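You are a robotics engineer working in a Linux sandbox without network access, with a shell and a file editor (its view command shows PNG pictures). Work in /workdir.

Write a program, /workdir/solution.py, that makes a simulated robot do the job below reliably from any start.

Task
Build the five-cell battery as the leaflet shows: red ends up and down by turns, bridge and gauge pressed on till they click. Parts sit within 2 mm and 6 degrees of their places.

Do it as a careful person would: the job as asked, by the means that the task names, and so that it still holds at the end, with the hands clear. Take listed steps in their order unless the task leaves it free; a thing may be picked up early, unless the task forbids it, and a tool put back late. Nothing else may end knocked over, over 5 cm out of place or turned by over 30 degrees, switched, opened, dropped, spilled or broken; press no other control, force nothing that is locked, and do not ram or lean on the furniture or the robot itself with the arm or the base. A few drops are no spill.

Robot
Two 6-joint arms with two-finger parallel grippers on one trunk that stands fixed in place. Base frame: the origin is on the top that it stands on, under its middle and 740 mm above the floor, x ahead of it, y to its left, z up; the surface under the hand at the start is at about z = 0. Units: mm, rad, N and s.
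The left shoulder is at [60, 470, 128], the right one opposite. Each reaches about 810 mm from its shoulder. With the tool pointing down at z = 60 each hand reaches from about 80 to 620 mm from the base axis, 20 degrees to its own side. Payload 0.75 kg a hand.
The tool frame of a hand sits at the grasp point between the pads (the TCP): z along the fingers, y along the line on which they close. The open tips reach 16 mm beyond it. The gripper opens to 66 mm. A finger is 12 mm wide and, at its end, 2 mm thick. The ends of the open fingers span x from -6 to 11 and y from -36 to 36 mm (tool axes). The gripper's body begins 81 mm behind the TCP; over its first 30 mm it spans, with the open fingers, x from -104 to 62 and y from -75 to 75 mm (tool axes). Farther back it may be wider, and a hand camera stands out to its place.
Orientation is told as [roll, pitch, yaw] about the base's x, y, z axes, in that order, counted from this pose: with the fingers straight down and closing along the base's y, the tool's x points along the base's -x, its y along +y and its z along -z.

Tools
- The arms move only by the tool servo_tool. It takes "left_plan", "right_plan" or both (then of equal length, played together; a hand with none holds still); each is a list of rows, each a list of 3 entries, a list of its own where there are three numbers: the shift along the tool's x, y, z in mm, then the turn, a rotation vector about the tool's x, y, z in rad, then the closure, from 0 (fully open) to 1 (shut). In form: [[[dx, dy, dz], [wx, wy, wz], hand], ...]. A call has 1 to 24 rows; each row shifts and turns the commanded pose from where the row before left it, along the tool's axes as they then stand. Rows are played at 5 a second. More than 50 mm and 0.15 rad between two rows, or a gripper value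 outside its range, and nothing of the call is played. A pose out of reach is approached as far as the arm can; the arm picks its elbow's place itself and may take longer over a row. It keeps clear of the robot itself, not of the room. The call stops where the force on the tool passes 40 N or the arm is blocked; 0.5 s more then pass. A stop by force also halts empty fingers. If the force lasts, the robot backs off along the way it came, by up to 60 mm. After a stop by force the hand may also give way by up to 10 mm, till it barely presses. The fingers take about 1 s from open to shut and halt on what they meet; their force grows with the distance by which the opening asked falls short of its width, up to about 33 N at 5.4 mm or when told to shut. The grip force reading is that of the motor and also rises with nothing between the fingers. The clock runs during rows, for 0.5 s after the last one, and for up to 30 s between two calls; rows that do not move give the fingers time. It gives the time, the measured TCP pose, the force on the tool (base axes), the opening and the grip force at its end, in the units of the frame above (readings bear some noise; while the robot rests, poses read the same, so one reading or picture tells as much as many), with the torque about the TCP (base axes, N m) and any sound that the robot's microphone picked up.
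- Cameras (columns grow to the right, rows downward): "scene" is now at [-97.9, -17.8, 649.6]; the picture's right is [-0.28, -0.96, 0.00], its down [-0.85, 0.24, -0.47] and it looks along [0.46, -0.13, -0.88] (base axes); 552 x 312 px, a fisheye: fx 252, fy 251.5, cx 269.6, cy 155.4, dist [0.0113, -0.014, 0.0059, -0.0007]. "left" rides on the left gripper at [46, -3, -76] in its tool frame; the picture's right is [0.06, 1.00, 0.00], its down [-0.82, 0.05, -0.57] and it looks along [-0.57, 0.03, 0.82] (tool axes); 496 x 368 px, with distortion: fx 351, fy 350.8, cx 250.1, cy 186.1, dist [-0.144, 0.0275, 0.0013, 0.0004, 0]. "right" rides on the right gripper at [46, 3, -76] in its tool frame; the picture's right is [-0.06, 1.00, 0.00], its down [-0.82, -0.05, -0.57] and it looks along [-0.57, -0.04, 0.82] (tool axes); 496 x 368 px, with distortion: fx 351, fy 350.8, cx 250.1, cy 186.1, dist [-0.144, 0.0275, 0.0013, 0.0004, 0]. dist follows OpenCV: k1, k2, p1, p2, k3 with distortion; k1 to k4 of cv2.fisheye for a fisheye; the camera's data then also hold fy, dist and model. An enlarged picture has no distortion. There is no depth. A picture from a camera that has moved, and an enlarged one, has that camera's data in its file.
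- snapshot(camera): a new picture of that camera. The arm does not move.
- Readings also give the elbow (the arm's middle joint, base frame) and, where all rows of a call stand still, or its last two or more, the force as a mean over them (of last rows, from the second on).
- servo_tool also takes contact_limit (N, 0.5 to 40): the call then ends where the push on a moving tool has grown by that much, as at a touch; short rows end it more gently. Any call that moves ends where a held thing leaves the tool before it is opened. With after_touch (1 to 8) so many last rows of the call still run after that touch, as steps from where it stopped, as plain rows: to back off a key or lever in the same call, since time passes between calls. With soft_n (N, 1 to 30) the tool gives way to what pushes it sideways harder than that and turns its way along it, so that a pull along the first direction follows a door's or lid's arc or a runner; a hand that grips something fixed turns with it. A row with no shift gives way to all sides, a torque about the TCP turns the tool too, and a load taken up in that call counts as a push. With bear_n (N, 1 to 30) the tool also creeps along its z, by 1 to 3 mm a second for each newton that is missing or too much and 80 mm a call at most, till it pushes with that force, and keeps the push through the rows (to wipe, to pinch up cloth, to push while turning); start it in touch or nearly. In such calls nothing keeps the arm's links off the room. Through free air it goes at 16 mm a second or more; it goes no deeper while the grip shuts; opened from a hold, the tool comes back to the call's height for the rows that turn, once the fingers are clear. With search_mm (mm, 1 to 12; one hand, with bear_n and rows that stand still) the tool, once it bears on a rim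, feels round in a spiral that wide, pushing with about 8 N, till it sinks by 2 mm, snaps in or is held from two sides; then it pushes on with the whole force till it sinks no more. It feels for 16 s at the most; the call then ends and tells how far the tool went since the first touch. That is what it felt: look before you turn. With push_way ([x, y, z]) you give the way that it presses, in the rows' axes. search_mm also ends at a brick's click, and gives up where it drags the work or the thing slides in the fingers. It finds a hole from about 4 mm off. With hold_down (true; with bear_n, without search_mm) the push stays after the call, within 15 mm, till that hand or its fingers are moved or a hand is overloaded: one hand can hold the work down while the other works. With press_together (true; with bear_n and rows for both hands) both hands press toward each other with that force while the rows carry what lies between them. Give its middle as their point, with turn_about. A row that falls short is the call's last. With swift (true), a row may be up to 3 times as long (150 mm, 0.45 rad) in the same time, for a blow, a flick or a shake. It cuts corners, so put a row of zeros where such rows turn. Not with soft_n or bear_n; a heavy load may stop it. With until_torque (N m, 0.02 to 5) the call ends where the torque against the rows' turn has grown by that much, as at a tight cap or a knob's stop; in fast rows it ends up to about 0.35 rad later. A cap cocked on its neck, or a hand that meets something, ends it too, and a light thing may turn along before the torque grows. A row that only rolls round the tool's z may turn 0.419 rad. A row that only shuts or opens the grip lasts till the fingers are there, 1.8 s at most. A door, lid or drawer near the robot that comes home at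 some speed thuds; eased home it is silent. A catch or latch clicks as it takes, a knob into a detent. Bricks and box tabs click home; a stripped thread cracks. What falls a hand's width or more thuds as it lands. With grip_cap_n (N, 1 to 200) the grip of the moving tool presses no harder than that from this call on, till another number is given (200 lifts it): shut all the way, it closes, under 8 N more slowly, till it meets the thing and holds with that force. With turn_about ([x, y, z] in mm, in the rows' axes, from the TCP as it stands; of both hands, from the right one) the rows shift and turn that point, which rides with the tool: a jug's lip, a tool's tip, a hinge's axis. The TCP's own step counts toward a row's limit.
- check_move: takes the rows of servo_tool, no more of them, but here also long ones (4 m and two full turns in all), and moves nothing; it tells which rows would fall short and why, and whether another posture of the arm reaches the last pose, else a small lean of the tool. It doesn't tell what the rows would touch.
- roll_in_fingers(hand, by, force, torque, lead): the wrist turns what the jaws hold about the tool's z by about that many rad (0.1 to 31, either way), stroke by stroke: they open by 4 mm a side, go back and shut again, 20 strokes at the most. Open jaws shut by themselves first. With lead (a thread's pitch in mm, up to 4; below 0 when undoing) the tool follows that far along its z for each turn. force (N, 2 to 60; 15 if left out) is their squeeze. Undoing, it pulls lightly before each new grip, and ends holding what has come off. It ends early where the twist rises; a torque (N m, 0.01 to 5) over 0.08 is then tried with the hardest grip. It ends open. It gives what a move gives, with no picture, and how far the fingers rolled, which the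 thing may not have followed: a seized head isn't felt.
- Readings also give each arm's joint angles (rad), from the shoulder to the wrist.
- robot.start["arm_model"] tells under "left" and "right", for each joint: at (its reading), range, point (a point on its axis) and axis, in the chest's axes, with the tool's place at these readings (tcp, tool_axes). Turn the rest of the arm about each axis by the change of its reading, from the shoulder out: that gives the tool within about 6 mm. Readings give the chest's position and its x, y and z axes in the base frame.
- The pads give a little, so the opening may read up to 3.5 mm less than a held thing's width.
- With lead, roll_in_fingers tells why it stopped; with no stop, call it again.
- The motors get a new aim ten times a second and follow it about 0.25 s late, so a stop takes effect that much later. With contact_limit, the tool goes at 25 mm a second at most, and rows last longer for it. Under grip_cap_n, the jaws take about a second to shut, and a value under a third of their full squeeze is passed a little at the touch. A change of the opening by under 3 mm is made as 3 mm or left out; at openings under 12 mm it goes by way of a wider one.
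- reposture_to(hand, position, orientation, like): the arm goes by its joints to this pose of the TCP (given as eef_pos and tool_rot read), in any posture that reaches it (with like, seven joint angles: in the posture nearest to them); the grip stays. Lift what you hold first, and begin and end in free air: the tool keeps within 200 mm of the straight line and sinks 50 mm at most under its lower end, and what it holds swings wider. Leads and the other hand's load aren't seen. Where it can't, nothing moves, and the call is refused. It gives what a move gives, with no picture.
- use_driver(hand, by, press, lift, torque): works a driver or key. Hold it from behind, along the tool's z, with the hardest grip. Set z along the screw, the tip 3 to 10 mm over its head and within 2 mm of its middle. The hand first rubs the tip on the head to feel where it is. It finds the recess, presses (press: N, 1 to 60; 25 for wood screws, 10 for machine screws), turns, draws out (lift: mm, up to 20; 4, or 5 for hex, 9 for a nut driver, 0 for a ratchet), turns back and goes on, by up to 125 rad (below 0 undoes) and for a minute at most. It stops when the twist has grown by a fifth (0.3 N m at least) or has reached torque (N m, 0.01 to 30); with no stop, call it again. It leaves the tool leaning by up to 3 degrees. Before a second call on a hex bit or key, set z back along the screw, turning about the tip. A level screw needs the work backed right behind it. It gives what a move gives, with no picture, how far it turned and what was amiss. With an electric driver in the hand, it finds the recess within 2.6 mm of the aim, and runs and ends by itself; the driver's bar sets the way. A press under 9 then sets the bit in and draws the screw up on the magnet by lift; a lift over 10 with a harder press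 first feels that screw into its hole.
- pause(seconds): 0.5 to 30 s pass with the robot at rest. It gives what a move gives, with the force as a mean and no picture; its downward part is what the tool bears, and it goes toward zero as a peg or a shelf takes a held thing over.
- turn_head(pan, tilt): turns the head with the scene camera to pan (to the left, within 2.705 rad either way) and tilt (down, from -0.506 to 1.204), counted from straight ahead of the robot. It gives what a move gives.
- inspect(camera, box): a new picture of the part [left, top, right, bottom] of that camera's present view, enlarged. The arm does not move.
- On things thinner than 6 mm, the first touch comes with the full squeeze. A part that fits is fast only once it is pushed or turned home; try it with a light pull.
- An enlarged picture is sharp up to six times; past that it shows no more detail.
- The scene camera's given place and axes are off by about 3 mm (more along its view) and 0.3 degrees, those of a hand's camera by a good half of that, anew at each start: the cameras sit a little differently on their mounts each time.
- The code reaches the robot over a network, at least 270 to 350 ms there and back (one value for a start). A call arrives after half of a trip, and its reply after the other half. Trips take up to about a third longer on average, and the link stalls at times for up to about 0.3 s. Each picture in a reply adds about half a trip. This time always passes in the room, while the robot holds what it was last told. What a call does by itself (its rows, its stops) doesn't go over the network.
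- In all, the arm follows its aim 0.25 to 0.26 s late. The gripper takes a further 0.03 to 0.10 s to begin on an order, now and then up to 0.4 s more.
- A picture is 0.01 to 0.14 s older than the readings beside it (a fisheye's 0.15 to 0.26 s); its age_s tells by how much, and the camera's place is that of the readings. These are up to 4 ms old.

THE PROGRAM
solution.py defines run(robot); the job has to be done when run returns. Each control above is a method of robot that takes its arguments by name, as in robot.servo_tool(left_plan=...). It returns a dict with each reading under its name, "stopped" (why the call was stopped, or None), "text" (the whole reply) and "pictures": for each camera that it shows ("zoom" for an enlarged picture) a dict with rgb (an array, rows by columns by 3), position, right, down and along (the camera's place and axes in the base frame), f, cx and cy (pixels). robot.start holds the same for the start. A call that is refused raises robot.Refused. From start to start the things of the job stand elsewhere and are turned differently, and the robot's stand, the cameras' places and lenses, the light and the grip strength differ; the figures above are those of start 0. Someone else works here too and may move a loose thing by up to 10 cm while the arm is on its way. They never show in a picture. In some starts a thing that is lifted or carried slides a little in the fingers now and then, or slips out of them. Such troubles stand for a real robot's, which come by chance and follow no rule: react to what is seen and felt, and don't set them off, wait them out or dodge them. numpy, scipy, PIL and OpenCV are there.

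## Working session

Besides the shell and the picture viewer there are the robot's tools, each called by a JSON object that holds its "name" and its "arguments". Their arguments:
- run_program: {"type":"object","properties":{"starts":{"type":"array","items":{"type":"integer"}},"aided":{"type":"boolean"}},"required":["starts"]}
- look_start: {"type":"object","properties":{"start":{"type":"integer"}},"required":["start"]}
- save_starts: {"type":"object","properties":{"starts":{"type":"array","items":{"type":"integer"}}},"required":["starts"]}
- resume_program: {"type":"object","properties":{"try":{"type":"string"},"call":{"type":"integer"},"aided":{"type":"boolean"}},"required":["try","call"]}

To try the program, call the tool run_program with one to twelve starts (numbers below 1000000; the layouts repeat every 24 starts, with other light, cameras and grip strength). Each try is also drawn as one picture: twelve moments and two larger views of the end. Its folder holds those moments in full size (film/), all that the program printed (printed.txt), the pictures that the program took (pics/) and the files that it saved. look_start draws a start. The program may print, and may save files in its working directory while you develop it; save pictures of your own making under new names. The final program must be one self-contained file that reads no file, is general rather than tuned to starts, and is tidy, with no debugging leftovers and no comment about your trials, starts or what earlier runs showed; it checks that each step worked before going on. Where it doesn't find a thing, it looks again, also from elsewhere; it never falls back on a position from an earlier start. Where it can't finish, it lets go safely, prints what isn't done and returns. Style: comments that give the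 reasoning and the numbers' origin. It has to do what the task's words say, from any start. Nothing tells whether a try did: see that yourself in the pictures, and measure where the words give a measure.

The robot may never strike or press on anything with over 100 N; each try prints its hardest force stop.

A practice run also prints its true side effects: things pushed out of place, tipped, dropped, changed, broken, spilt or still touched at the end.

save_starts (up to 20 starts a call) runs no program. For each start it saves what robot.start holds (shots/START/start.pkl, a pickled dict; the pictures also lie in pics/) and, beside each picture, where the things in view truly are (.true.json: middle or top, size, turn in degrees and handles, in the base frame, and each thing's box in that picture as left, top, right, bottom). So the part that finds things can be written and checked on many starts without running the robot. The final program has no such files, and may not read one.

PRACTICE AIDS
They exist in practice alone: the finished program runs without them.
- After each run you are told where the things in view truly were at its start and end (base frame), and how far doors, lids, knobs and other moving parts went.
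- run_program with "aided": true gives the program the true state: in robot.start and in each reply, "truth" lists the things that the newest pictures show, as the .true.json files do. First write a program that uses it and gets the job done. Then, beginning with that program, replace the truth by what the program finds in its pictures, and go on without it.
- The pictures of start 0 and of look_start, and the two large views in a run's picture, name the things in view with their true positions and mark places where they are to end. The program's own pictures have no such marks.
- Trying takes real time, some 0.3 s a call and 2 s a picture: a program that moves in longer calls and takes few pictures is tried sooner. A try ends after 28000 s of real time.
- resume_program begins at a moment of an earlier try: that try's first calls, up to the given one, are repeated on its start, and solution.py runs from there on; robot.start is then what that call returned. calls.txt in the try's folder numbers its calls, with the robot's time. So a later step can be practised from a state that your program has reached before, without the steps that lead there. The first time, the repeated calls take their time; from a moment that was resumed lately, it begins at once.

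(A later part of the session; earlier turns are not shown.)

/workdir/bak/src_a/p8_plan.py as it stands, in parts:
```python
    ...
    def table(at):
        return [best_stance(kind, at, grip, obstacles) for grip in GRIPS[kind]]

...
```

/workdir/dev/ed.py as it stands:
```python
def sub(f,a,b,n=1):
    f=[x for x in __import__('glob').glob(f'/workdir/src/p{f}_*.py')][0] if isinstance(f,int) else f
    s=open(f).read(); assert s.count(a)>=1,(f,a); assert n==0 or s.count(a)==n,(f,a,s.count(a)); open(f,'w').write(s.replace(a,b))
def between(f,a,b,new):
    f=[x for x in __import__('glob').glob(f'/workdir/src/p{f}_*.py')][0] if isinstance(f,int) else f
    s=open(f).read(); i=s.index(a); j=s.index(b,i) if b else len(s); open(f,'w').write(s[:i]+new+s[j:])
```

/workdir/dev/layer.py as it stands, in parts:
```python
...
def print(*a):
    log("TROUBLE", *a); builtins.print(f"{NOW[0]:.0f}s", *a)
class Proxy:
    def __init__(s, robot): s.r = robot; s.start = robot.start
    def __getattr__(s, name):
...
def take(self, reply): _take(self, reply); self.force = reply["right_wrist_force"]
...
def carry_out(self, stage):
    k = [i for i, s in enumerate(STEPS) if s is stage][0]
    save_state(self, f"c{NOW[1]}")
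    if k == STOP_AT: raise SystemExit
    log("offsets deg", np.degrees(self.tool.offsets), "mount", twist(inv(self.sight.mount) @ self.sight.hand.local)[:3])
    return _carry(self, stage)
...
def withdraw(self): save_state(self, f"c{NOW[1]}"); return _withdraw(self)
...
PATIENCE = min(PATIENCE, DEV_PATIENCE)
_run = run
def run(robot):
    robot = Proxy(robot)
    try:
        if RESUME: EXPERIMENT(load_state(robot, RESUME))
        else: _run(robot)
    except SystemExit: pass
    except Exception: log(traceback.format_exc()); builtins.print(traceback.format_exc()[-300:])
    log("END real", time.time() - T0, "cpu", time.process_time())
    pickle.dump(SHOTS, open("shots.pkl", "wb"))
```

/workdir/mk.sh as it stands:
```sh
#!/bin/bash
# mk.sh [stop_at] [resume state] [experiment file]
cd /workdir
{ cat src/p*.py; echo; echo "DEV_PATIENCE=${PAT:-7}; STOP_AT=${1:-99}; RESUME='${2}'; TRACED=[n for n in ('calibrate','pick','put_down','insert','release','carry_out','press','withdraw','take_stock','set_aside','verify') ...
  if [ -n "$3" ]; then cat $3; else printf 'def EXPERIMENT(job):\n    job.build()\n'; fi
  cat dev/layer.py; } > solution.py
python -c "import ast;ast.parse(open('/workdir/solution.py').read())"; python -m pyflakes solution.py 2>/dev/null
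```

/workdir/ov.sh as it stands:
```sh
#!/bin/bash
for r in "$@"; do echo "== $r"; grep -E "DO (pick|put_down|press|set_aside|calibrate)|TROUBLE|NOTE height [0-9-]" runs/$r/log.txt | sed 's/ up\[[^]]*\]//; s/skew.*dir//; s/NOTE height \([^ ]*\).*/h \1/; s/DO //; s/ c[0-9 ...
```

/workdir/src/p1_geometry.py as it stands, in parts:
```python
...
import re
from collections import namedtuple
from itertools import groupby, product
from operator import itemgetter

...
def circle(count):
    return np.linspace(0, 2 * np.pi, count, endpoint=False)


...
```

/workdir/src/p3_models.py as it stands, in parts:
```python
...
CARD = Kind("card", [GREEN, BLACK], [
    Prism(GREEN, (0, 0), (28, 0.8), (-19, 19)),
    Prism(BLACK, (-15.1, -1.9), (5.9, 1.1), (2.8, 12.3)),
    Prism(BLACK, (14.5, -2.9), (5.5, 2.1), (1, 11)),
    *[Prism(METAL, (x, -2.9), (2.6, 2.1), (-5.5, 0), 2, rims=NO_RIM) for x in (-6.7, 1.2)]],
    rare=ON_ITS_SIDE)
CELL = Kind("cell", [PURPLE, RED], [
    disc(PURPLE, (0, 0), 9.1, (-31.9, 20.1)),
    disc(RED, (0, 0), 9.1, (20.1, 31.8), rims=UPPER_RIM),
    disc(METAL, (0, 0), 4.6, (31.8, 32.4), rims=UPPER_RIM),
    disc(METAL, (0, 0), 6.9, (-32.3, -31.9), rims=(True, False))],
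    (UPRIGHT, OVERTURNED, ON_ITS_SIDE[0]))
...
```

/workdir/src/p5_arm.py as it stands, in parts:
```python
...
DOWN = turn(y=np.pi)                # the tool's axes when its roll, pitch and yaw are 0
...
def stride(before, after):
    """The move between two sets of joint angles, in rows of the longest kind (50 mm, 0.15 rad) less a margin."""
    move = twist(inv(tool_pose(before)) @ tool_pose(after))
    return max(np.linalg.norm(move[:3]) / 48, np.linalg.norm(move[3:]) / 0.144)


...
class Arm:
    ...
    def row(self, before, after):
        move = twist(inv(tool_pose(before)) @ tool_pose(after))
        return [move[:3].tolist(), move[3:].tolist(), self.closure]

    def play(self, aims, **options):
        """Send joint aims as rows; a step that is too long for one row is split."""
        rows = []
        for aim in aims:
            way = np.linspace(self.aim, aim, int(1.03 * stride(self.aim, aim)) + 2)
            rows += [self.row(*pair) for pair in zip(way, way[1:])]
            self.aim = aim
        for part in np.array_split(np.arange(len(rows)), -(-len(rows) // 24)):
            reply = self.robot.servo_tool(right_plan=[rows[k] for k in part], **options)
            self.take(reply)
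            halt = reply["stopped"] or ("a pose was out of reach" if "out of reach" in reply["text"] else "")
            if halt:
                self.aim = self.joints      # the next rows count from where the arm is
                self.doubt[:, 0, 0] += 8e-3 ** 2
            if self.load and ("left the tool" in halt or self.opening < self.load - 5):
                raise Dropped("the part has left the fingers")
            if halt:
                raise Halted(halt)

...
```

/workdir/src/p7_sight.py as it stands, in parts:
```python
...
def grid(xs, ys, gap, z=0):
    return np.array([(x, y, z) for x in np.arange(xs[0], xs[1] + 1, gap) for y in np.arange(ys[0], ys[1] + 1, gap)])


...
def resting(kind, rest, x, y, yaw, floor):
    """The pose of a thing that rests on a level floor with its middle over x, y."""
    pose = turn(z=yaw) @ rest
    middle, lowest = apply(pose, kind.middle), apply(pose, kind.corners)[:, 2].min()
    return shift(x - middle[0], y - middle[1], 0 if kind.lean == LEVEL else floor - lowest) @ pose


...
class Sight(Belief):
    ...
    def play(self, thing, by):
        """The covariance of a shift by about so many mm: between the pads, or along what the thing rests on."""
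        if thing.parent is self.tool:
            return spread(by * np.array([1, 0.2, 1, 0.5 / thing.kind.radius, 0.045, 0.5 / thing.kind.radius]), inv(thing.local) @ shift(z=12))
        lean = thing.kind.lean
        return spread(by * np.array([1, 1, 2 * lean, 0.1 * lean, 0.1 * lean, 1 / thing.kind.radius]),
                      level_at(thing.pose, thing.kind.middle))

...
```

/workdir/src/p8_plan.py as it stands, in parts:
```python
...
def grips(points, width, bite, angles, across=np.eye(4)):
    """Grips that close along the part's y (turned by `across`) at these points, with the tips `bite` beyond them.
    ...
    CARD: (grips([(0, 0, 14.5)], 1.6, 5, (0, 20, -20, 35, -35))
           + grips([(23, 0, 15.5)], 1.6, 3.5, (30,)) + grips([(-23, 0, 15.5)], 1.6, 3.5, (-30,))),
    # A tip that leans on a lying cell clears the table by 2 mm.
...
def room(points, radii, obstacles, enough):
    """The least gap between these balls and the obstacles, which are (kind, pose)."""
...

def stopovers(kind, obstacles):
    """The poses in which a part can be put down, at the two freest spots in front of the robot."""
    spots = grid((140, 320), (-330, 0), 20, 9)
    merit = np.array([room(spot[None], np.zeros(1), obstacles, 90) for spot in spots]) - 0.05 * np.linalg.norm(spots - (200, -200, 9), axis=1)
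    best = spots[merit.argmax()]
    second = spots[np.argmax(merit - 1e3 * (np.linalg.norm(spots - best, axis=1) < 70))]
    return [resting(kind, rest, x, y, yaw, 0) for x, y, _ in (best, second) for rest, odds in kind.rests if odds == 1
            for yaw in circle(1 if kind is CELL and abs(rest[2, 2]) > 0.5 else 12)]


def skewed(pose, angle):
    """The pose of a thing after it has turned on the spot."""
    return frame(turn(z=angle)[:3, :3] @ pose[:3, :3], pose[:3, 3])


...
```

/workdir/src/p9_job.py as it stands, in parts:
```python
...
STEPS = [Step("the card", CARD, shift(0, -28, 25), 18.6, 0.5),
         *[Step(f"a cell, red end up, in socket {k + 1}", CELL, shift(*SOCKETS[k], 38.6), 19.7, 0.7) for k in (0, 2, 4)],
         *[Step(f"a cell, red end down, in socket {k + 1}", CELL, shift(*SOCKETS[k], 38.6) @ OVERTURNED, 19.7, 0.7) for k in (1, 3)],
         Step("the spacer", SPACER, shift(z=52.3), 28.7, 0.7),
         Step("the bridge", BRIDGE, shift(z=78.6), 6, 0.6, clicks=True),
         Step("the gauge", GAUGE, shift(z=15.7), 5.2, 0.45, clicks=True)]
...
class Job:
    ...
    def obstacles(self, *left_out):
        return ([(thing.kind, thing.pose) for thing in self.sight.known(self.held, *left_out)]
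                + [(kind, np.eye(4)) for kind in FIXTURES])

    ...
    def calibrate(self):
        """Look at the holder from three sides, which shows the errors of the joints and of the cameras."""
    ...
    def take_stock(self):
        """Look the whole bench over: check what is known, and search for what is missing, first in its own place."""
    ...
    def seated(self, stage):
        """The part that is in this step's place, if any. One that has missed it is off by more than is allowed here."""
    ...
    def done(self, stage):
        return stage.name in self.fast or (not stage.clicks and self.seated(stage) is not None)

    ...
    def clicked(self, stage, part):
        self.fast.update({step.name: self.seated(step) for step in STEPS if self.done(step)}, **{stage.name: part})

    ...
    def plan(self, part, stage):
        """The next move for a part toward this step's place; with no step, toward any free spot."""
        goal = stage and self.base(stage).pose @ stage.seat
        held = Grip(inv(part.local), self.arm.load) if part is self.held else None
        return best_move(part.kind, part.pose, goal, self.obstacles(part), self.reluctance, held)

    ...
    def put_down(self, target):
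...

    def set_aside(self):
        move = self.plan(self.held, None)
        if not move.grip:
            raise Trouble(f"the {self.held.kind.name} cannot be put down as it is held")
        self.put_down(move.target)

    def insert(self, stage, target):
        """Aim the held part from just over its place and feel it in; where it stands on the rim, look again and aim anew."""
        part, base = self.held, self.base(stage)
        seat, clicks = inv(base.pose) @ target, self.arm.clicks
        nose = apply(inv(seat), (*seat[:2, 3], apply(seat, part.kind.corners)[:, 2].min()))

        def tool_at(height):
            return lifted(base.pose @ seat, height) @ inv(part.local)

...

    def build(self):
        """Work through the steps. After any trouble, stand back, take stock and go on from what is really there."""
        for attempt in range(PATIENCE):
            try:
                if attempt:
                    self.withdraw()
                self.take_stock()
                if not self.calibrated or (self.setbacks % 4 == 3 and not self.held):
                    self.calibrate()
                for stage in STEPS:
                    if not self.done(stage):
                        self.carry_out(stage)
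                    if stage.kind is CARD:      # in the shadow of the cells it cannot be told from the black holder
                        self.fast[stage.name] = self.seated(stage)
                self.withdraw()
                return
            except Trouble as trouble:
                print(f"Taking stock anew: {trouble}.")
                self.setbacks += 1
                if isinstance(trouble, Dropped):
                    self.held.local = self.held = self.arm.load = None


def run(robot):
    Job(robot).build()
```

```bash
cd /workdir/dev; python - <<'E'
from ed import *
sub(8,'''           + grips([(23, 0, 15.5)], 1.6, 3.5, (30,)) + grips([(-23, 0, 15.5)], 1.6, 3.5, (-30,))),''',
'''           + grips([(22, 0, 16.5)], 1.6, 3, (20,)) + grips([(-22, 0, 16.5)], 1.6, 3, (-20,))),''')
between(8,'''def stopovers(kind, obstacles):''','''def skewed(''','''def free_spots(obstacles):
    """The x and y of the two freest spots in front of the robot."""
    spots = grid((140, 320), (-330, 0), 20, 9)
    merit = np.array([room(spot[None], np.zeros(1), obstacles, 90) for spot in spots])
    merit -= 0.05 * np.linalg.norm(spots - (200, -200, 9), axis=1)
    best = spots[merit.argmax()]
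    return best[:2], spots[np.argmax(merit - 1e3 * (np.linalg.norm(spots - best, axis=1) < 70)), :2]


def stopovers(kind, obstacles):
    """The poses in which a part can be put down there."""
    return [resting(kind, rest, x, y, yaw, 0) for x, y in free_spots(obstacles) for rest, odds in kind.rests if odds == 1
            for yaw in circle(1 if kind is CELL and abs(rest[2, 2]) > 0.5 else 12)]


''')
between(9,'''    def set_aside(self):''','''    def insert(self''','''    def set_aside(self):
        """Put the held part on a free spot. If it cannot rest there as it is held, it is let go as it touches the table."""
        part = self.held
        target = self.plan(part, None).target
        if target is None:
            target = resting(part.kind, DOWN @ part.local, *free_spots(self.obstacles())[0], 0, 0)
        self.put_down(target)

''')
between(5,'''    def play(self, aims, **options):''','''            halt = reply''','''    def play(self, aims, **options):
        """Send joint aims as rows; a step that is too long for one row is split."""
        way = [self.aim]
        for aim in aims:
            way.extend(np.linspace(way[-1], aim, int(1.03 * stride(way[-1], aim)) + 2)[1:])
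        for part in np.array_split(np.arange(1, len(way)), (len(way) + 22) // 24):
            reply = self.robot.servo_tool(right_plan=[self.row(way[k - 1], way[k]) for k in part], **options)
            self.take(reply)
            self.aim = way[part[-1]]
''')
between(9,'''    def build(self):''','''def run(robot):''','''    def build(self):
        """Work through the steps. After any trouble, stand back, take stock and go on from what is really there."""
        for attempt in range(PATIENCE):
            with self.troubles_noted():
                if attempt:
                    self.withdraw()
                self.take_stock()
                if not self.calibrated or (self.setbacks % 4 == 3 and not self.held):
                    self.calibrate()
                for stage in STEPS:
                    if not self.done(stage):
                        self.carry_out(stage)
                    if stage.kind is CARD:      # in the shadow of the cells it cannot be told from the black holder
                        self.fast[stage.name] = self.seated(stage)
                break

    def finish(self):
        """Put down what is still held, take the hand away, and tell how far the job got."""
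        for _ in range(3):
            with self.troubles_noted():
                if self.held:
                    self.withdraw()
                    self.set_aside()
                self.withdraw()
                break
        missing = [stage.name for stage in STEPS if not self.done(stage)]
        print(f"Not in place: {'; '.join(missing)}." if missing else "The battery is built; bridge and gauge have clicked.")

    @contextmanager
    def troubles_noted(self):
        try:
            yield
        except (Trouble, self.arm.robot.Refused, np.linalg.LinAlgError) as trouble:
            print(f"A setback: {trouble}.")
            self.setbacks += 1
            if isinstance(trouble, Dropped):
                self.held.local = self.held = self.arm.load = None


''')
sub(9,"    Job(robot).build()","    job = Job(robot)\n    job.build()\n    job.finish()")
sub(1,"from collections import namedtuple\n","from collections import namedtuple\nfrom contextlib import contextmanager\n")
E
cd ..; sed -i 's/def __init__(s, robot): s.r = robot; s.start = robot.start/def __init__(s, robot): s.r = robot; s.start = robot.start; s.Refused = robot.Refused/' dev/layer.py; sed -i "s/job.build()\\\\n'/job.build(); job.finish()\\\\n'/" mk.sh; sed -i 's/Taking stock anew/A setback/; s/NOTE height \[0-9-\]"/NOTE (wiggle|height [0-9-])"/; s/s\/DO \/\/;/s\/DO \/\/; s\/^.*NOTE wiggle.*\/w\/;/' ov.sh; cat ov.sh; grep -n EXPERIMENT mk.sh; ./mk.sh; sed -n '/def play(self, aims/,/def reaches/p' src/p5*; cd dev; python plan.py 0 8 22
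```

```text
#!/bin/bash
for r in "$@"; do echo "== $r"; grep -E "DO (pick|put_down|press|set_aside|calibrate)|TROUBLE|NOTE (wiggle|height [0-9-])" runs/$r/log.txt | sed 's/ up\[[^]]*\]//; s/skew.*dir//; s/NOTE height \([^ ]*\).*/h \1/; s/DO //; s/^.*NOTE wiggle.*/w/; s/ c[0-9]* / /; s/  */ /g; s/A setback//' | cut -c1-90 | tr '\n' ';'; echo; done
5:  if [ -n "$3" ]; then cat $3; else printf 'def EXPERIMENT(job):\n    job.build(); job.finish()\n'; fi
    def play(self, aims, **options):
        """Send joint aims as rows; a step that is too long for one row is split."""
        way = [self.aim]
        for aim in aims:
            way.extend(np.linspace(way[-1], aim, int(1.03 * stride(way[-1], aim)) + 2)[1:])
        for part in np.array_split(np.arange(1, len(way)), (len(way) + 22) // 24):
            reply = self.robot.servo_tool(right_plan=[self.row(way[k - 1], way[k]) for k in part], **options)
            self.take(reply)
            self.aim = way[part[-1]]
            halt = reply["stopped"] or ("a pose was out of reach" if "out of reach" in reply["text"] else "")
            if halt:
                self.aim = self.joints      # the next rows count from where the arm is
                self.doubt[:, 0, 0] += 8e-3 ** 2
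            if self.load and ("left the tool" in halt or self.opening < self.load - 5):
                raise Dropped("the part has left the fingers")
            if halt:
                raise Halted(halt)

    def reaches(self, tool):
0 6s ca:0 ce:0 ce:1-15d ce:6/35d-53d ce:1 ce:1 sp:2 br:1 ga:2
8 6s ca:0 ce:0 ce:0 ce:6/35d-53d ce:0 ce:0 sp:2 br:2 ga:2
22 10s ca:0 ce:0 ce:0 ce:9>5/53d-37d ce:1 ce:1 sp:2 br:2 ga:2
```

```bash
cd /workdir && ls && cat mk.sh && cat ov.sh && wc -l src/*.py dev/layer.py && ls runs | tail -20
```

```text
bak
dev
mk.sh
mont.py
ov.sh
pics
runs
shots
solution.py
src
start0
survey
tmp
#!/bin/bash
# mk.sh [stop_at] [resume state] [experiment file]
cd /workdir
{ cat src/p*.py; echo; echo "DEV_PATIENCE=${PAT:-7}; STOP_AT=${1:-99}; RESUME='${2}'; TRACED=[n for n in ('calibrate','pick','put_down','insert','release','carry_out','press','withdraw','take_stock','set_aside','verify') if hasattr(Job,n)]"
  if [ -n "$3" ]; then cat $3; else printf 'def EXPERIMENT(job):\n    job.build(); job.finish()\n'; fi
  cat dev/layer.py; } > solution.py
python -c "import ast;ast.parse(open('/workdir/solution.py').read())"; python -m pyflakes solution.py 2>/dev/null
#!/bin/bash
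for r in "$@"; do echo "== $r"; grep -E "DO (pick|put_down|press|set_aside|calibrate)|TROUBLE|NOTE (wiggle|height [0-9-])" runs/$r/log.txt | sed 's/ up\[[^]]*\]//; s/skew.*dir//; s/NOTE height \([^ ]*\).*/h \1/; s/DO //; s/^.*NOTE wiggle.*/w/; s/ c[0-9]* / /; s/  */ /g; s/A setback//' | cut -c1-90 | tr '\n' ';'; echo; done
   95 src/p1_geometry.py
  118 src/p2_shapes.py
   72 src/p3_models.py
  268 src/p4_vision.py
  176 src/p5_arm.py
  102 src/p6_filter.py
  240 src/p7_sight.py
  167 src/p8_plan.py
  467 src/p9_job.py
   95 dev/layer.py
 1800 total
015_start13
015_start7
015_start8
015_start9
016_start9
017_start9
018_start9
019_start0
019_start13
019_start7
019_start9
020_start11
020_start13
020_start7
020_start8
021_start13
022_start8
023_start13
024_start8
025_start8
```

```bash
cd /workdir && cat src/p9*.py
```

```text
# ---------------------------------------------------------------- the job

# The leaflet's steps: each part's pose in the holder (the gauge's in the bridge), how deep it goes in,
# and how well it has to be aimed: to about a third of what the chamfers catch.
Step = namedtuple("Step", "name kind seat depth aim clicks", defaults=[False])
STEPS = [Step("the card", CARD, shift(0, -28, 25), 18.6, 0.5),
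         *[Step(f"a cell, red end up, in socket {k + 1}", CELL, shift(*SOCKETS[k], 38.6), 19.7, 0.7) for k in (0, 2, 4)],
         *[Step(f"a cell, red end down, in socket {k + 1}", CELL, shift(*SOCKETS[k], 38.6) @ OVERTURNED, 19.7, 0.7) for k in (1, 3)],
         Step("the spacer", SPACER, shift(z=52.3), 28.7, 0.7),
         Step("the bridge", BRIDGE, shift(z=78.6), 6, 0.6, clicks=True),
         Step("the gauge", GAUGE, shift(z=15.7), 5.2, 0.45, clicks=True)]
SAFE = 25                           # the room that is kept on long moves
ABOVE_ALL = 140                     # a height of the TCP at which the fingers clear the finished battery
PARK = shift(300, -480, 260) @ DOWN                 # from here the arm hides nothing from the head's camera
TOUCH, PRESS = 6, 31                # N: just over the joints' friction, and the most that a push fit takes
SPRING = 3                          # N/mm: how the arm gives way
WIGGLES = 1.5, 2, 2.5               # radii of the circles that free a part from a rim, about a chamfer's width
PATIENCE = 30                       # setbacks in all


class Job:
    def __init__(self, robot):
        self.arm = Arm(robot)
        if robot.start["left_eef_pos"][1] < 300:        # the left hand would be in the way, and in the view
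            robot.reposture_to(hand="left", position=[330, 430, 260], orientation=[0, 0, 0], like=[0, 0, 0, 1.6, 0, 1.6, 0])
        self.sight = Sight(robot, self.arm)
        self.tool, self.holder = self.sight.tool, self.sight.holder
        self.held, self.calibrated = None, False
        self.fast = {}              # by step: the parts that have clicked home, and those locked in under them
        self.setbacks = 0           # since the last step that was finished
        self.dice = np.random.default_rng(0)

    # ------------------------------------------------------------ moving

    def obstacles(self, *left_out):
        return ([(thing.kind, thing.pose) for thing in self.sight.known(self.held, *left_out)]
                + [(kind, np.eye(4)) for kind in FIXTURES])

    def straight(self, tool, pace=0.2, **options):
        """Move the true tool along a line to this pose."""
        start = self.tool.pose
        move = twist(inv(start) @ tool)
        way = joints_for(np.array([start @ step(share * move) for share in np.linspace(0, 1, 8)]))
        self.arm.follow(paced(way - self.tool.offsets, pace), **options)

    def travel(self, tool, opening=None):
        """Swing over to this pose by the joints, in an arch as low as the things in between allow."""
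        start, goal = self.tool.joints, joints_for(tool)
        load = apply(self.held.local, self.held.kind.skin) if self.held else np.zeros((0, 3))
        obstacles, widest = self.obstacles(), max(self.arm.opening, opening or 0)
        arches = []
        for height, drawn_in in product((0, 0.1, 0.2, 0.35, 0.5), (0, 0.3)):
            way = arch(start, goal, height, drawn_in, 12 + int(3 * stride(start, goal)))
            gaps = np.array([clearance(joints, widest, obstacles, SAFE, load) for joints in way])
            gone = np.cumsum([0] + [48 * stride(a, b) for a, b in zip(way, way[1:])])
            wanted = np.minimum(SAFE, np.minimum(gaps[0] + gone / 6, gaps[-1] + (gone[-1] - gone) / 6))
            arches.append(((gaps - wanted).min(), gaps.min() - min(0, gaps[0]), way))
            if arches[-1][0] > -2:
                break
        _, gap, way = max(arches, key=first)
        if gap < -2:
            raise Trouble("there is no free way for the hand")
        self.arm.follow(paced(way - self.tool.offsets, 0.75), opening)

    def home_in(self, tool, within, tries, point=(0, 0, 0)):
        """Correct the tool till this point of it is where it should be, sideways above all. The joints stick, so that takes some tries."""
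        for _ in range(tries):
            if np.linalg.norm((apply(self.tool.pose, point) - apply(tool, point)) * (1, 1, 0.3)) < within:
                break
            self.straight(tool)

    def lower(self, tool, height, force, rim=None):
        """Go down toward a pose, from this height over it and past it, till the tool pushes with this force or a catch clicks.

        The force reading bears the joints' friction, so it is averaged with what the arm tells as a spring.
        Parts stick on chamfers: one that is stopped early, at the height `rim` or under it, is wiggled so that it slides on.
        """
        clicks, wiggles, aim, push = self.arm.clicks, list(WIGGLES), height, 0
        while aim > -force / SPRING - 6 and self.arm.push < PRESS and self.arm.clicks == clicks:
            if push < force:
                aim -= np.clip((force - push) / SPRING, 1.2, 2.5)
                self.straight(lifted(tool, aim), 0.1, free=False)
            elif rim and wiggles and 4 < height < rim + 4.5:
                radius = wiggles.pop(0)
                self.note("wiggle", height)
                way = [shift(radius * np.cos(angle), radius * np.sin(angle), aim) @ tool for angle in circle(16)]
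                self.arm.follow(list(joints_for(np.array(way + [lifted(tool, aim)] * 2)) - self.tool.offsets), free=False)
            else:
                break
            height = self.tool.pose[2, 3] - tool[2, 3]
            push = (self.arm.push + SPRING * (height - aim)) / 2

    def ease(self):
        """Take the push off the tool, so that it does not jump when the fingers open."""
        self.straight(self.tool.pose, free=False)

    def withdraw(self):
        """Get out from between the things, and out of the head camera's view."""
        if not self.held and self.arm.closure == 1:
            self.arm.grip(min(WIDE, self.arm.opening + 7))
        if self.tool.pose[2, 3] < ABOVE_ALL:
            self.straight(lifted(self.tool.pose, 35) if self.held else self.tool.pose @ shift(z=-30), 0.3, free=False)
            self.straight(lifted(self.tool.pose, max(0, ABOVE_ALL - self.tool.pose[2, 3])), 0.5)
        self.travel(PARK)

    # ------------------------------------------------------------ looking

    def look(self, *things, head=True):
        """Measure things with the hand's camera and the head's: True for those in place, False if gone, else None."""
        verdicts = dict.fromkeys(things)
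        for camera in [self.sight.head] * head + [self.sight.hand]:
            picture = self.sight.photograph(camera, np.vstack([thing.skin for thing in things]))
            for thing in verdicts if picture else ():
                # Once the holder, or a part in it, has been recognised, it has not been pushed away.
                may_have_moved = thing is self.held or not any(verdicts[other] for other in things if other is not self.held)
                verdict = self.sight.measure(picture, camera, thing, may_have_moved=may_have_moved)
                if verdict or verdicts[thing] is None:
                    verdicts[thing] = verdict
        return verdicts

    def confirm(self, part):
        """Measure a loose part from close by. If it is not there as it was, it may at least still be in view."""
        if not self.look(part, head=False)[part]:
            part.local = None
            self.sight.survey(self.sight.hand)
            raise Trouble(f"the {part.kind.name} is not where it was")

    def viewpoint(self, point, distance, roll):
        """A pose that has the hand's camera looking at a point, with plenty of room and the wrist rolled about so."""
        obstacles, poses = self.obstacles(), []
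        for yaw, pitch in product(circle(16), (0, 0.3)):
            # The camera is 46 mm beside the TCP and 76 mm behind it; at a slant of 1 in 2 it sees past the fingers.
            pose = shift(*point) @ turn(z=yaw) @ turn(y=pitch) @ DOWN @ shift(distance / 2 - 46, 0, 76 - distance)
            joints = joints_for(pose)
            if spare_turn(joints).min() > 0:
                poses.append((abs(joints[5] - roll) - clearance(joints, WIDE, obstacles, 45) / 10, pose))
        return min(poses, key=first, default=(0, PARK))[1]

    def calibrate(self):
        """Look at the holder from three sides, which shows the errors of the joints and of the cameras."""
        self.calibrated = False
        self.sight.doubt_joints()
        for roll in (0, -1.3, 1.3):
            self.travel(self.viewpoint(apply(self.holder.pose, (0, 0, 20)), 215, roll))
            if self.sight.check(self.holder) is False or not self.look(self.holder, *self.built(), head=False)[self.holder]:
                raise Trouble("the holder is not where it was")
        self.calibrated = True

    def seek(self, kind):
        """The things of this kind that are not built in yet; if none is known, the bench is searched from all sides."""
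        def spare():
            return [thing for thing in self.sight.known(*self.built()) if thing.kind is kind]

        for spot in grid((170, 370), (-520, 80), 200):
            if spare():
                break
            self.travel(self.viewpoint(spot, 300, 0), None if self.held else WIDE)
            self.sight.survey(self.sight.head)
            self.sight.survey(self.sight.hand)
        if not spare():
            raise Trouble(f"the {kind.name} cannot be found")
        return spare()

    def take_stock(self):
        """Look the whole bench over: check what is known, and search for what is missing, first in its own place."""
        sight = self.sight
        for thing in sight.things:
            if thing.found and thing is not self.held and thing not in self.fast.values():
                sight.nudged(thing, 0.5 if thing.parent else 3)
                sight.check(thing)
        if self.calibrated:
            sight.survey(sight.head, HOLDER)
        for stage in STEPS if self.calibrated and self.holder.found else ():
            lost = [thing for thing in sight.things if thing.kind is stage.kind and thing.local is None]
            if lost and not self.seated(stage):
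                self.presume(lost[0], stage, 1)
                if not (sight.check(lost[0]) and self.seated(stage)):
                    lost[0].local = None
            if not self.done(stage):
                break
        sight.survey(sight.head)
        self.seek(HOLDER)

    # ------------------------------------------------------------ what is done

    def base(self, stage):
        return self.sight.bridge if stage.kind is GAUGE else self.holder

    def presume(self, part, stage, within):
        """Take a part to be in this step's place, within so many mm."""
        self.sight.put(part, self.base(stage), stage.seat, spread(within * np.array([1, 1, 1, 0.03, 0.03, 0.03])))

    def seated(self, stage):
        """The part that is in this step's place, if any. One that has missed it is off by more than is allowed here."""
        if stage.name in self.fast:
            return self.fast[stage.name]
        for part in self.sight.known(self.held) if self.base(stage).found else ():
            for turned in SYMMETRIES[part.kind] if part.kind is stage.kind else ():
                error = twist(inv(self.base(stage).pose @ stage.seat @ turned) @ part.pose)
                if np.hypot(*error[:2]) < 3.5 and abs(error[2]) < 2.5 + stage.depth / 6 and np.linalg.norm(error[3:]) < 0.22:
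                    return part
        return None

    def done(self, stage):
        return stage.name in self.fast or (not stage.clicks and self.seated(stage) is not None)

    def built(self):
        return [self.seated(stage) for stage in STEPS if self.done(stage)]

    def clicked(self, stage, part):
        self.fast.update({step.name: self.seated(step) for step in STEPS if self.done(step)}, **{stage.name: part})

    # ------------------------------------------------------------ handling

    def reluctance(self, tool):
        """A pose near the base has to be allowed, if possible with 6 mm to spare. After setbacks, other grips get their turn."""
        cost = self.dice.uniform(0, max(0, self.setbacks - 1))
        if off_limits(tool, 20) == 20:
            return cost
        inward = SHOULDER[:2] - tool[:2, 3]
        for margin, more in ((6, 0), (1, 4)):
            joints = joints_for(shift(*inward * margin / np.hypot(*inward)) @ tool)
            if self.arm.reaches(tool_pose(joints - self.tool.offsets)):
                return cost + more
        return np.inf

    def plan(self, part, stage):
        """The next move for a part toward this step's place; with no step, toward any free spot."""
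        goal = stage and self.base(stage).pose @ stage.seat
        held = Grip(inv(part.local), self.arm.load) if part is self.held else None
        return best_move(part.kind, part.pose, goal, self.obstacles(part), self.reluctance, held)

    def choose(self, stage):
        """The part for this step, and its first move. One that has fallen onto the holder goes first."""
        def rank(part):
            return HOLDER.distance(apply(inv(self.holder.pose), part.skin)).min() > 8, round(-part.pose[2, 2] * stage.seat[2, 2])

        for _, parts in groupby(sorted(self.seek(stage.kind), key=rank), rank):
            part, move = min(((part, self.plan(part, stage)) for part in parts), key=lambda choice: choice[1].cost)
            if move.grip:
                return part, move
        raise Trouble(f"no grip reaches the {stage.kind.name}")

    def pick(self, part, move):
        sight, grip = self.sight, move.grip
        width = grip.width + 18 * abs(move.skew)

        def tool_at(back):
            return skewed(part.pose, move.skew) @ grip.pose @ shift(z=-back)

        def opening():
            """As much room between the fingers and the part as they have on their far sides."""
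            joints, obstacles = joints_for(tool_at(0)), self.obstacles(part)
            return width + 2 * max((8, 6, 4, 2.5), key=lambda gap: min(gap, clearance(joints, width + 2 * gap, obstacles, 10)))

        self.travel(tool_at(BACK_OFF), max(opening(), 14))
        sight.nudged(part, 2.5)
        self.confirm(part)
        if np.isinf(tightness(tool_at(0), grip.width, self.obstacles(part))):
            raise Trouble(f"the {part.kind.name} has to be gripped in another way")
        self.straight(tool_at(18), opening=opening())
        self.confirm(part)
        self.home_in(tool_at(18), 1, 3)
        try:
            self.straight(tool_at(0), 0.1, contact_limit=12)
            self.home_in(tool_at(0), 1.3, 1)
        except Halted:      # the tips may have touched the top that the part lies on
            if np.linalg.norm(self.tool.pose[:3, 3] - tool_at(0)[:3, 3]) > 3.5:
                raise
        self.arm.grip(0)
        if not grip.width - 4 < self.arm.opening < width + 2:
            raise Trouble(f"the fingers missed the {part.kind.name}")
        self.held, self.arm.load = part, grip.width
        part.local = part.local @ inv(part.pose) @ skewed(part.pose, move.skew)
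        sight.hand_over(part, self.tool)
        # The pads centre the part and turn it square to them. Then they give by 1 mm; less means that it is wedged askew.
        askew = max(0, self.arm.opening + 0.7 - grip.width) / 8
        sight.loosen(part, spread([1, 3, 1, 0.06 + askew, 0.03 + askew, 0.1 + askew], grip.pose @ shift(z=12)))
        local, jacobian = sight.between(self.tool, part)
        square = [1, 3, 5]
        sight.observe((adjoint(inv(grip.pose)) @ jacobian)[square], -twist(local @ grip.pose)[square],
                      np.diag([0.5, 0.02 + askew, 0.02 + askew + abs(move.skew) / 3]) ** 2)
        self.straight(lifted(self.tool.pose, 35), 0.3, free=False)

    def look_at_load(self, slide, *others):
        """Measure the held part, which may have slid between the pads by about so many mm, and what it is to go on."""
        self.sight.nudged(self.held, slide)
        seen = self.look(*others, self.held)
        if others and seen[others[-1]] is False:
            raise Trouble(f"the {others[-1].kind.name} is not where it was")
        return seen[self.held]

    def release(self):
        self.ease()
        part, width = self.held, self.arm.load
        self.held = self.arm.load = None
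        self.sight.hand_over(part, None)
        self.arm.grip(max(width + 7, 13))
        self.straight(self.tool.pose @ shift(z=-BACK_OFF), 0.3, free=False)

    def put_down(self, target):
        part = self.held
        self.travel(lifted(target, 35) @ inv(part.local))
        height = 6 if self.look_at_load(2) else 35
        self.straight(lifted(target, height) @ inv(part.local))
        self.lower(target @ inv(part.local), height, TOUCH - 1)
        self.release()
        self.sight.nudged(part, 3)
        self.sight.settle(part)
        self.confirm(part)

    def set_aside(self):
        """Put the held part on a free spot. If it cannot rest there as it is held, it is let go as it touches the table."""
        part = self.held
        target = self.plan(part, None).target
        if target is None:
            target = resting(part.kind, DOWN @ part.local, *free_spots(self.obstacles())[0], 0, 0)
        self.put_down(target)

    def insert(self, stage, target):
        """Aim the held part from just over its place and feel it in; where it stands on the rim, look again and aim anew."""
        part, base = self.held, self.base(stage)
        seat, clicks = inv(base.pose) @ target, self.arm.clicks
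        nose = apply(inv(seat), (*seat[:2, 3], apply(seat, part.kind.corners)[:, 2].min()))

        def tool_at(height):
            return lifted(base.pose @ seat, height) @ inv(part.local)

        def height():
            return part.pose[2, 3] - (base.pose @ seat)[2, 3]

        def level():
            return np.linalg.norm(twist(inv(base.pose @ seat) @ part.pose)[3:]) < 0.1

        def look(slide):
            if not self.look_at_load(slide, self.holder, base) and slide > 1:
                self.set_aside()
                raise Trouble(f"the {part.kind.name} did not show in the fingers")
            if np.isinf(strain(tool_at(0)) + tightness(tool_at(0), self.arm.load, self.obstacles())):
                raise Trouble(f"the {part.kind.name} has shifted too far in the fingers")

        self.travel(tool_at(stage.depth + 28))
        look(2)
        for _ in range(4):
            self.straight(tool_at(stage.depth + 7), free=False)
            self.sight.nudged(self.holder, 0.5)
            look(0.5)
            self.home_in(tool_at(stage.depth + 2.5), stage.aim, 8, apply(part.local, nose))
            self.note("aim", apply(inv(base.pose @ seat) @ part.pose, nose) - nose)
            self.lower(tool_at(0), stage.depth + 2.5, TOUCH, rim=stage.depth)
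            self.note("height", height(), apply(inv(base.pose @ seat) @ part.pose, nose) - nose)
            if stage.clicks and self.arm.clicks == clicks and height() < 0.75 * stage.depth:
                self.lower(tool_at(0), height(), PRESS)
            if self.arm.clicks > clicks or (not stage.clicks and height() < stage.depth / 2):
                break
            self.sight.nudged(self.holder, 1)
            look(1)
            self.note("height after look", height(), apply(inv(base.pose @ seat) @ part.pose, nose) - nose)
            if level() and height() < stage.depth / 2:
                break
            if level() and -min(4.5, stage.depth / 4) < height() - stage.depth < 4.5:
                self.sight.touches(part, height() - stage.depth + 0.4)      # on the rim, or a little down its chamfer
                self.note("on the rim", apply(inv(base.pose @ seat) @ part.pose, nose) - nose)
        else:
            raise Trouble(f"{stage.name} does not go in")
        if stage.clicks and self.arm.clicks > clicks:
            self.clicked(stage, part)
        self.release()
        self.verify(stage, part)

    def press(self, stage):
        """Press a part that lies in its place home, with the tips of the shut fingers."""
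        part, clicks = self.seated(stage), self.arm.clicks
        top = part.kind.prisms[0].z[1]
        tips = np.array([shift(z=top) @ turn(z=yaw) @ DOWN @ shift(-PAD[0], 0, -PAD[1]) for yaw in (0, np.pi)])
        tip = tips[strain(part.pose @ tips).argmin()]
        self.travel(lifted(part.pose @ tip, 25), 0)
        if not self.look(self.holder, part)[part]:
            raise Trouble(f"{stage.name} is not where it was")
        self.home_in(lifted(part.pose @ tip, 8), 1, 4)
        self.lower(part.pose @ tip, 8, PRESS)
        if self.arm.clicks > clicks:
            self.clicked(stage, part)
        self.straight(lifted(self.tool.pose, BACK_OFF), 0.3, free=False)
        self.arm.grip(30)
        if not self.done(stage):
            raise Trouble(f"{stage.name} did not click")
        self.verify(stage, part)

    def verify(self, stage, part):
        """See that the part is in its place, and that those before it still are."""
        self.presume(part, stage, 1.5)
        self.sight.nudged(self.holder, 1)
        loose = [thing for thing in self.built() if thing not in self.fast.values()]
        seen = self.look(self.holder, self.base(stage), *loose, part)
        self.note("seat error", twist(inv(self.base(stage).pose @ stage.seat) @ part.pose))
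        if not seen[part] or self.seated(stage) is not part or False in map(seen.get, loose):
            raise Trouble(f"not all is in its place after {stage.name}")
        self.presume(part, stage, 0.3)

    def note(self, *what):
        pass

    def carry_out(self, stage):
        for _ in range(5):          # the longest way has three stopovers and a press
            if self.held and self.held.kind is not stage.kind:
                self.set_aside()
            if self.seated(stage) and self.setbacks % 3 < 2:      # what does not click is taken out now and then
                self.press(stage)
            else:
                if not self.held:
                    self.pick(*self.choose(stage))
                move = self.plan(self.held, stage)
                if move.final:
                    self.insert(stage, move.target)
                elif move.grip:
                    self.put_down(move.target)
                else:
                    self.set_aside()
            if self.done(stage):
                self.setbacks = 0
                return
        raise Trouble(f"{stage.name} does not get to its place")

    def build(self):
        """Work through the steps. After any trouble, stand back, take stock and go on from what is really there."""
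        for attempt in range(PATIENCE):
            with self.troubles_noted():
                if attempt:
                    self.withdraw()
                self.take_stock()
                if not self.calibrated or (self.setbacks % 4 == 3 and not self.held):
                    self.calibrate()
                for stage in STEPS:
                    if not self.done(stage):
                        self.carry_out(stage)
                    if stage.kind is CARD:      # in the shadow of the cells it cannot be told from the black holder
                        self.fast[stage.name] = self.seated(stage)
                break

    def finish(self):
        """Put down what is still held, take the hand away, and tell how far the job got."""
        for _ in range(3):
            with self.troubles_noted():
                if self.held:
                    self.withdraw()
                    self.set_aside()
                self.withdraw()
                break
        missing = [stage.name for stage in STEPS if not self.done(stage)]
        print(f"Not in place: {'; '.join(missing)}." if missing else "The battery is built; bridge and gauge have clicked.")

    @contextmanager
    def troubles_noted(self):
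        try:
            yield
        except (Trouble, self.arm.robot.Refused, np.linalg.LinAlgError) as trouble:
            print(f"A setback: {trouble}.")
            self.setbacks += 1
            if isinstance(trouble, Dropped):
                self.held.local = self.held = self.arm.load = None


def run(robot):
    job = Job(robot)
    job.build()
    job.finish()
```

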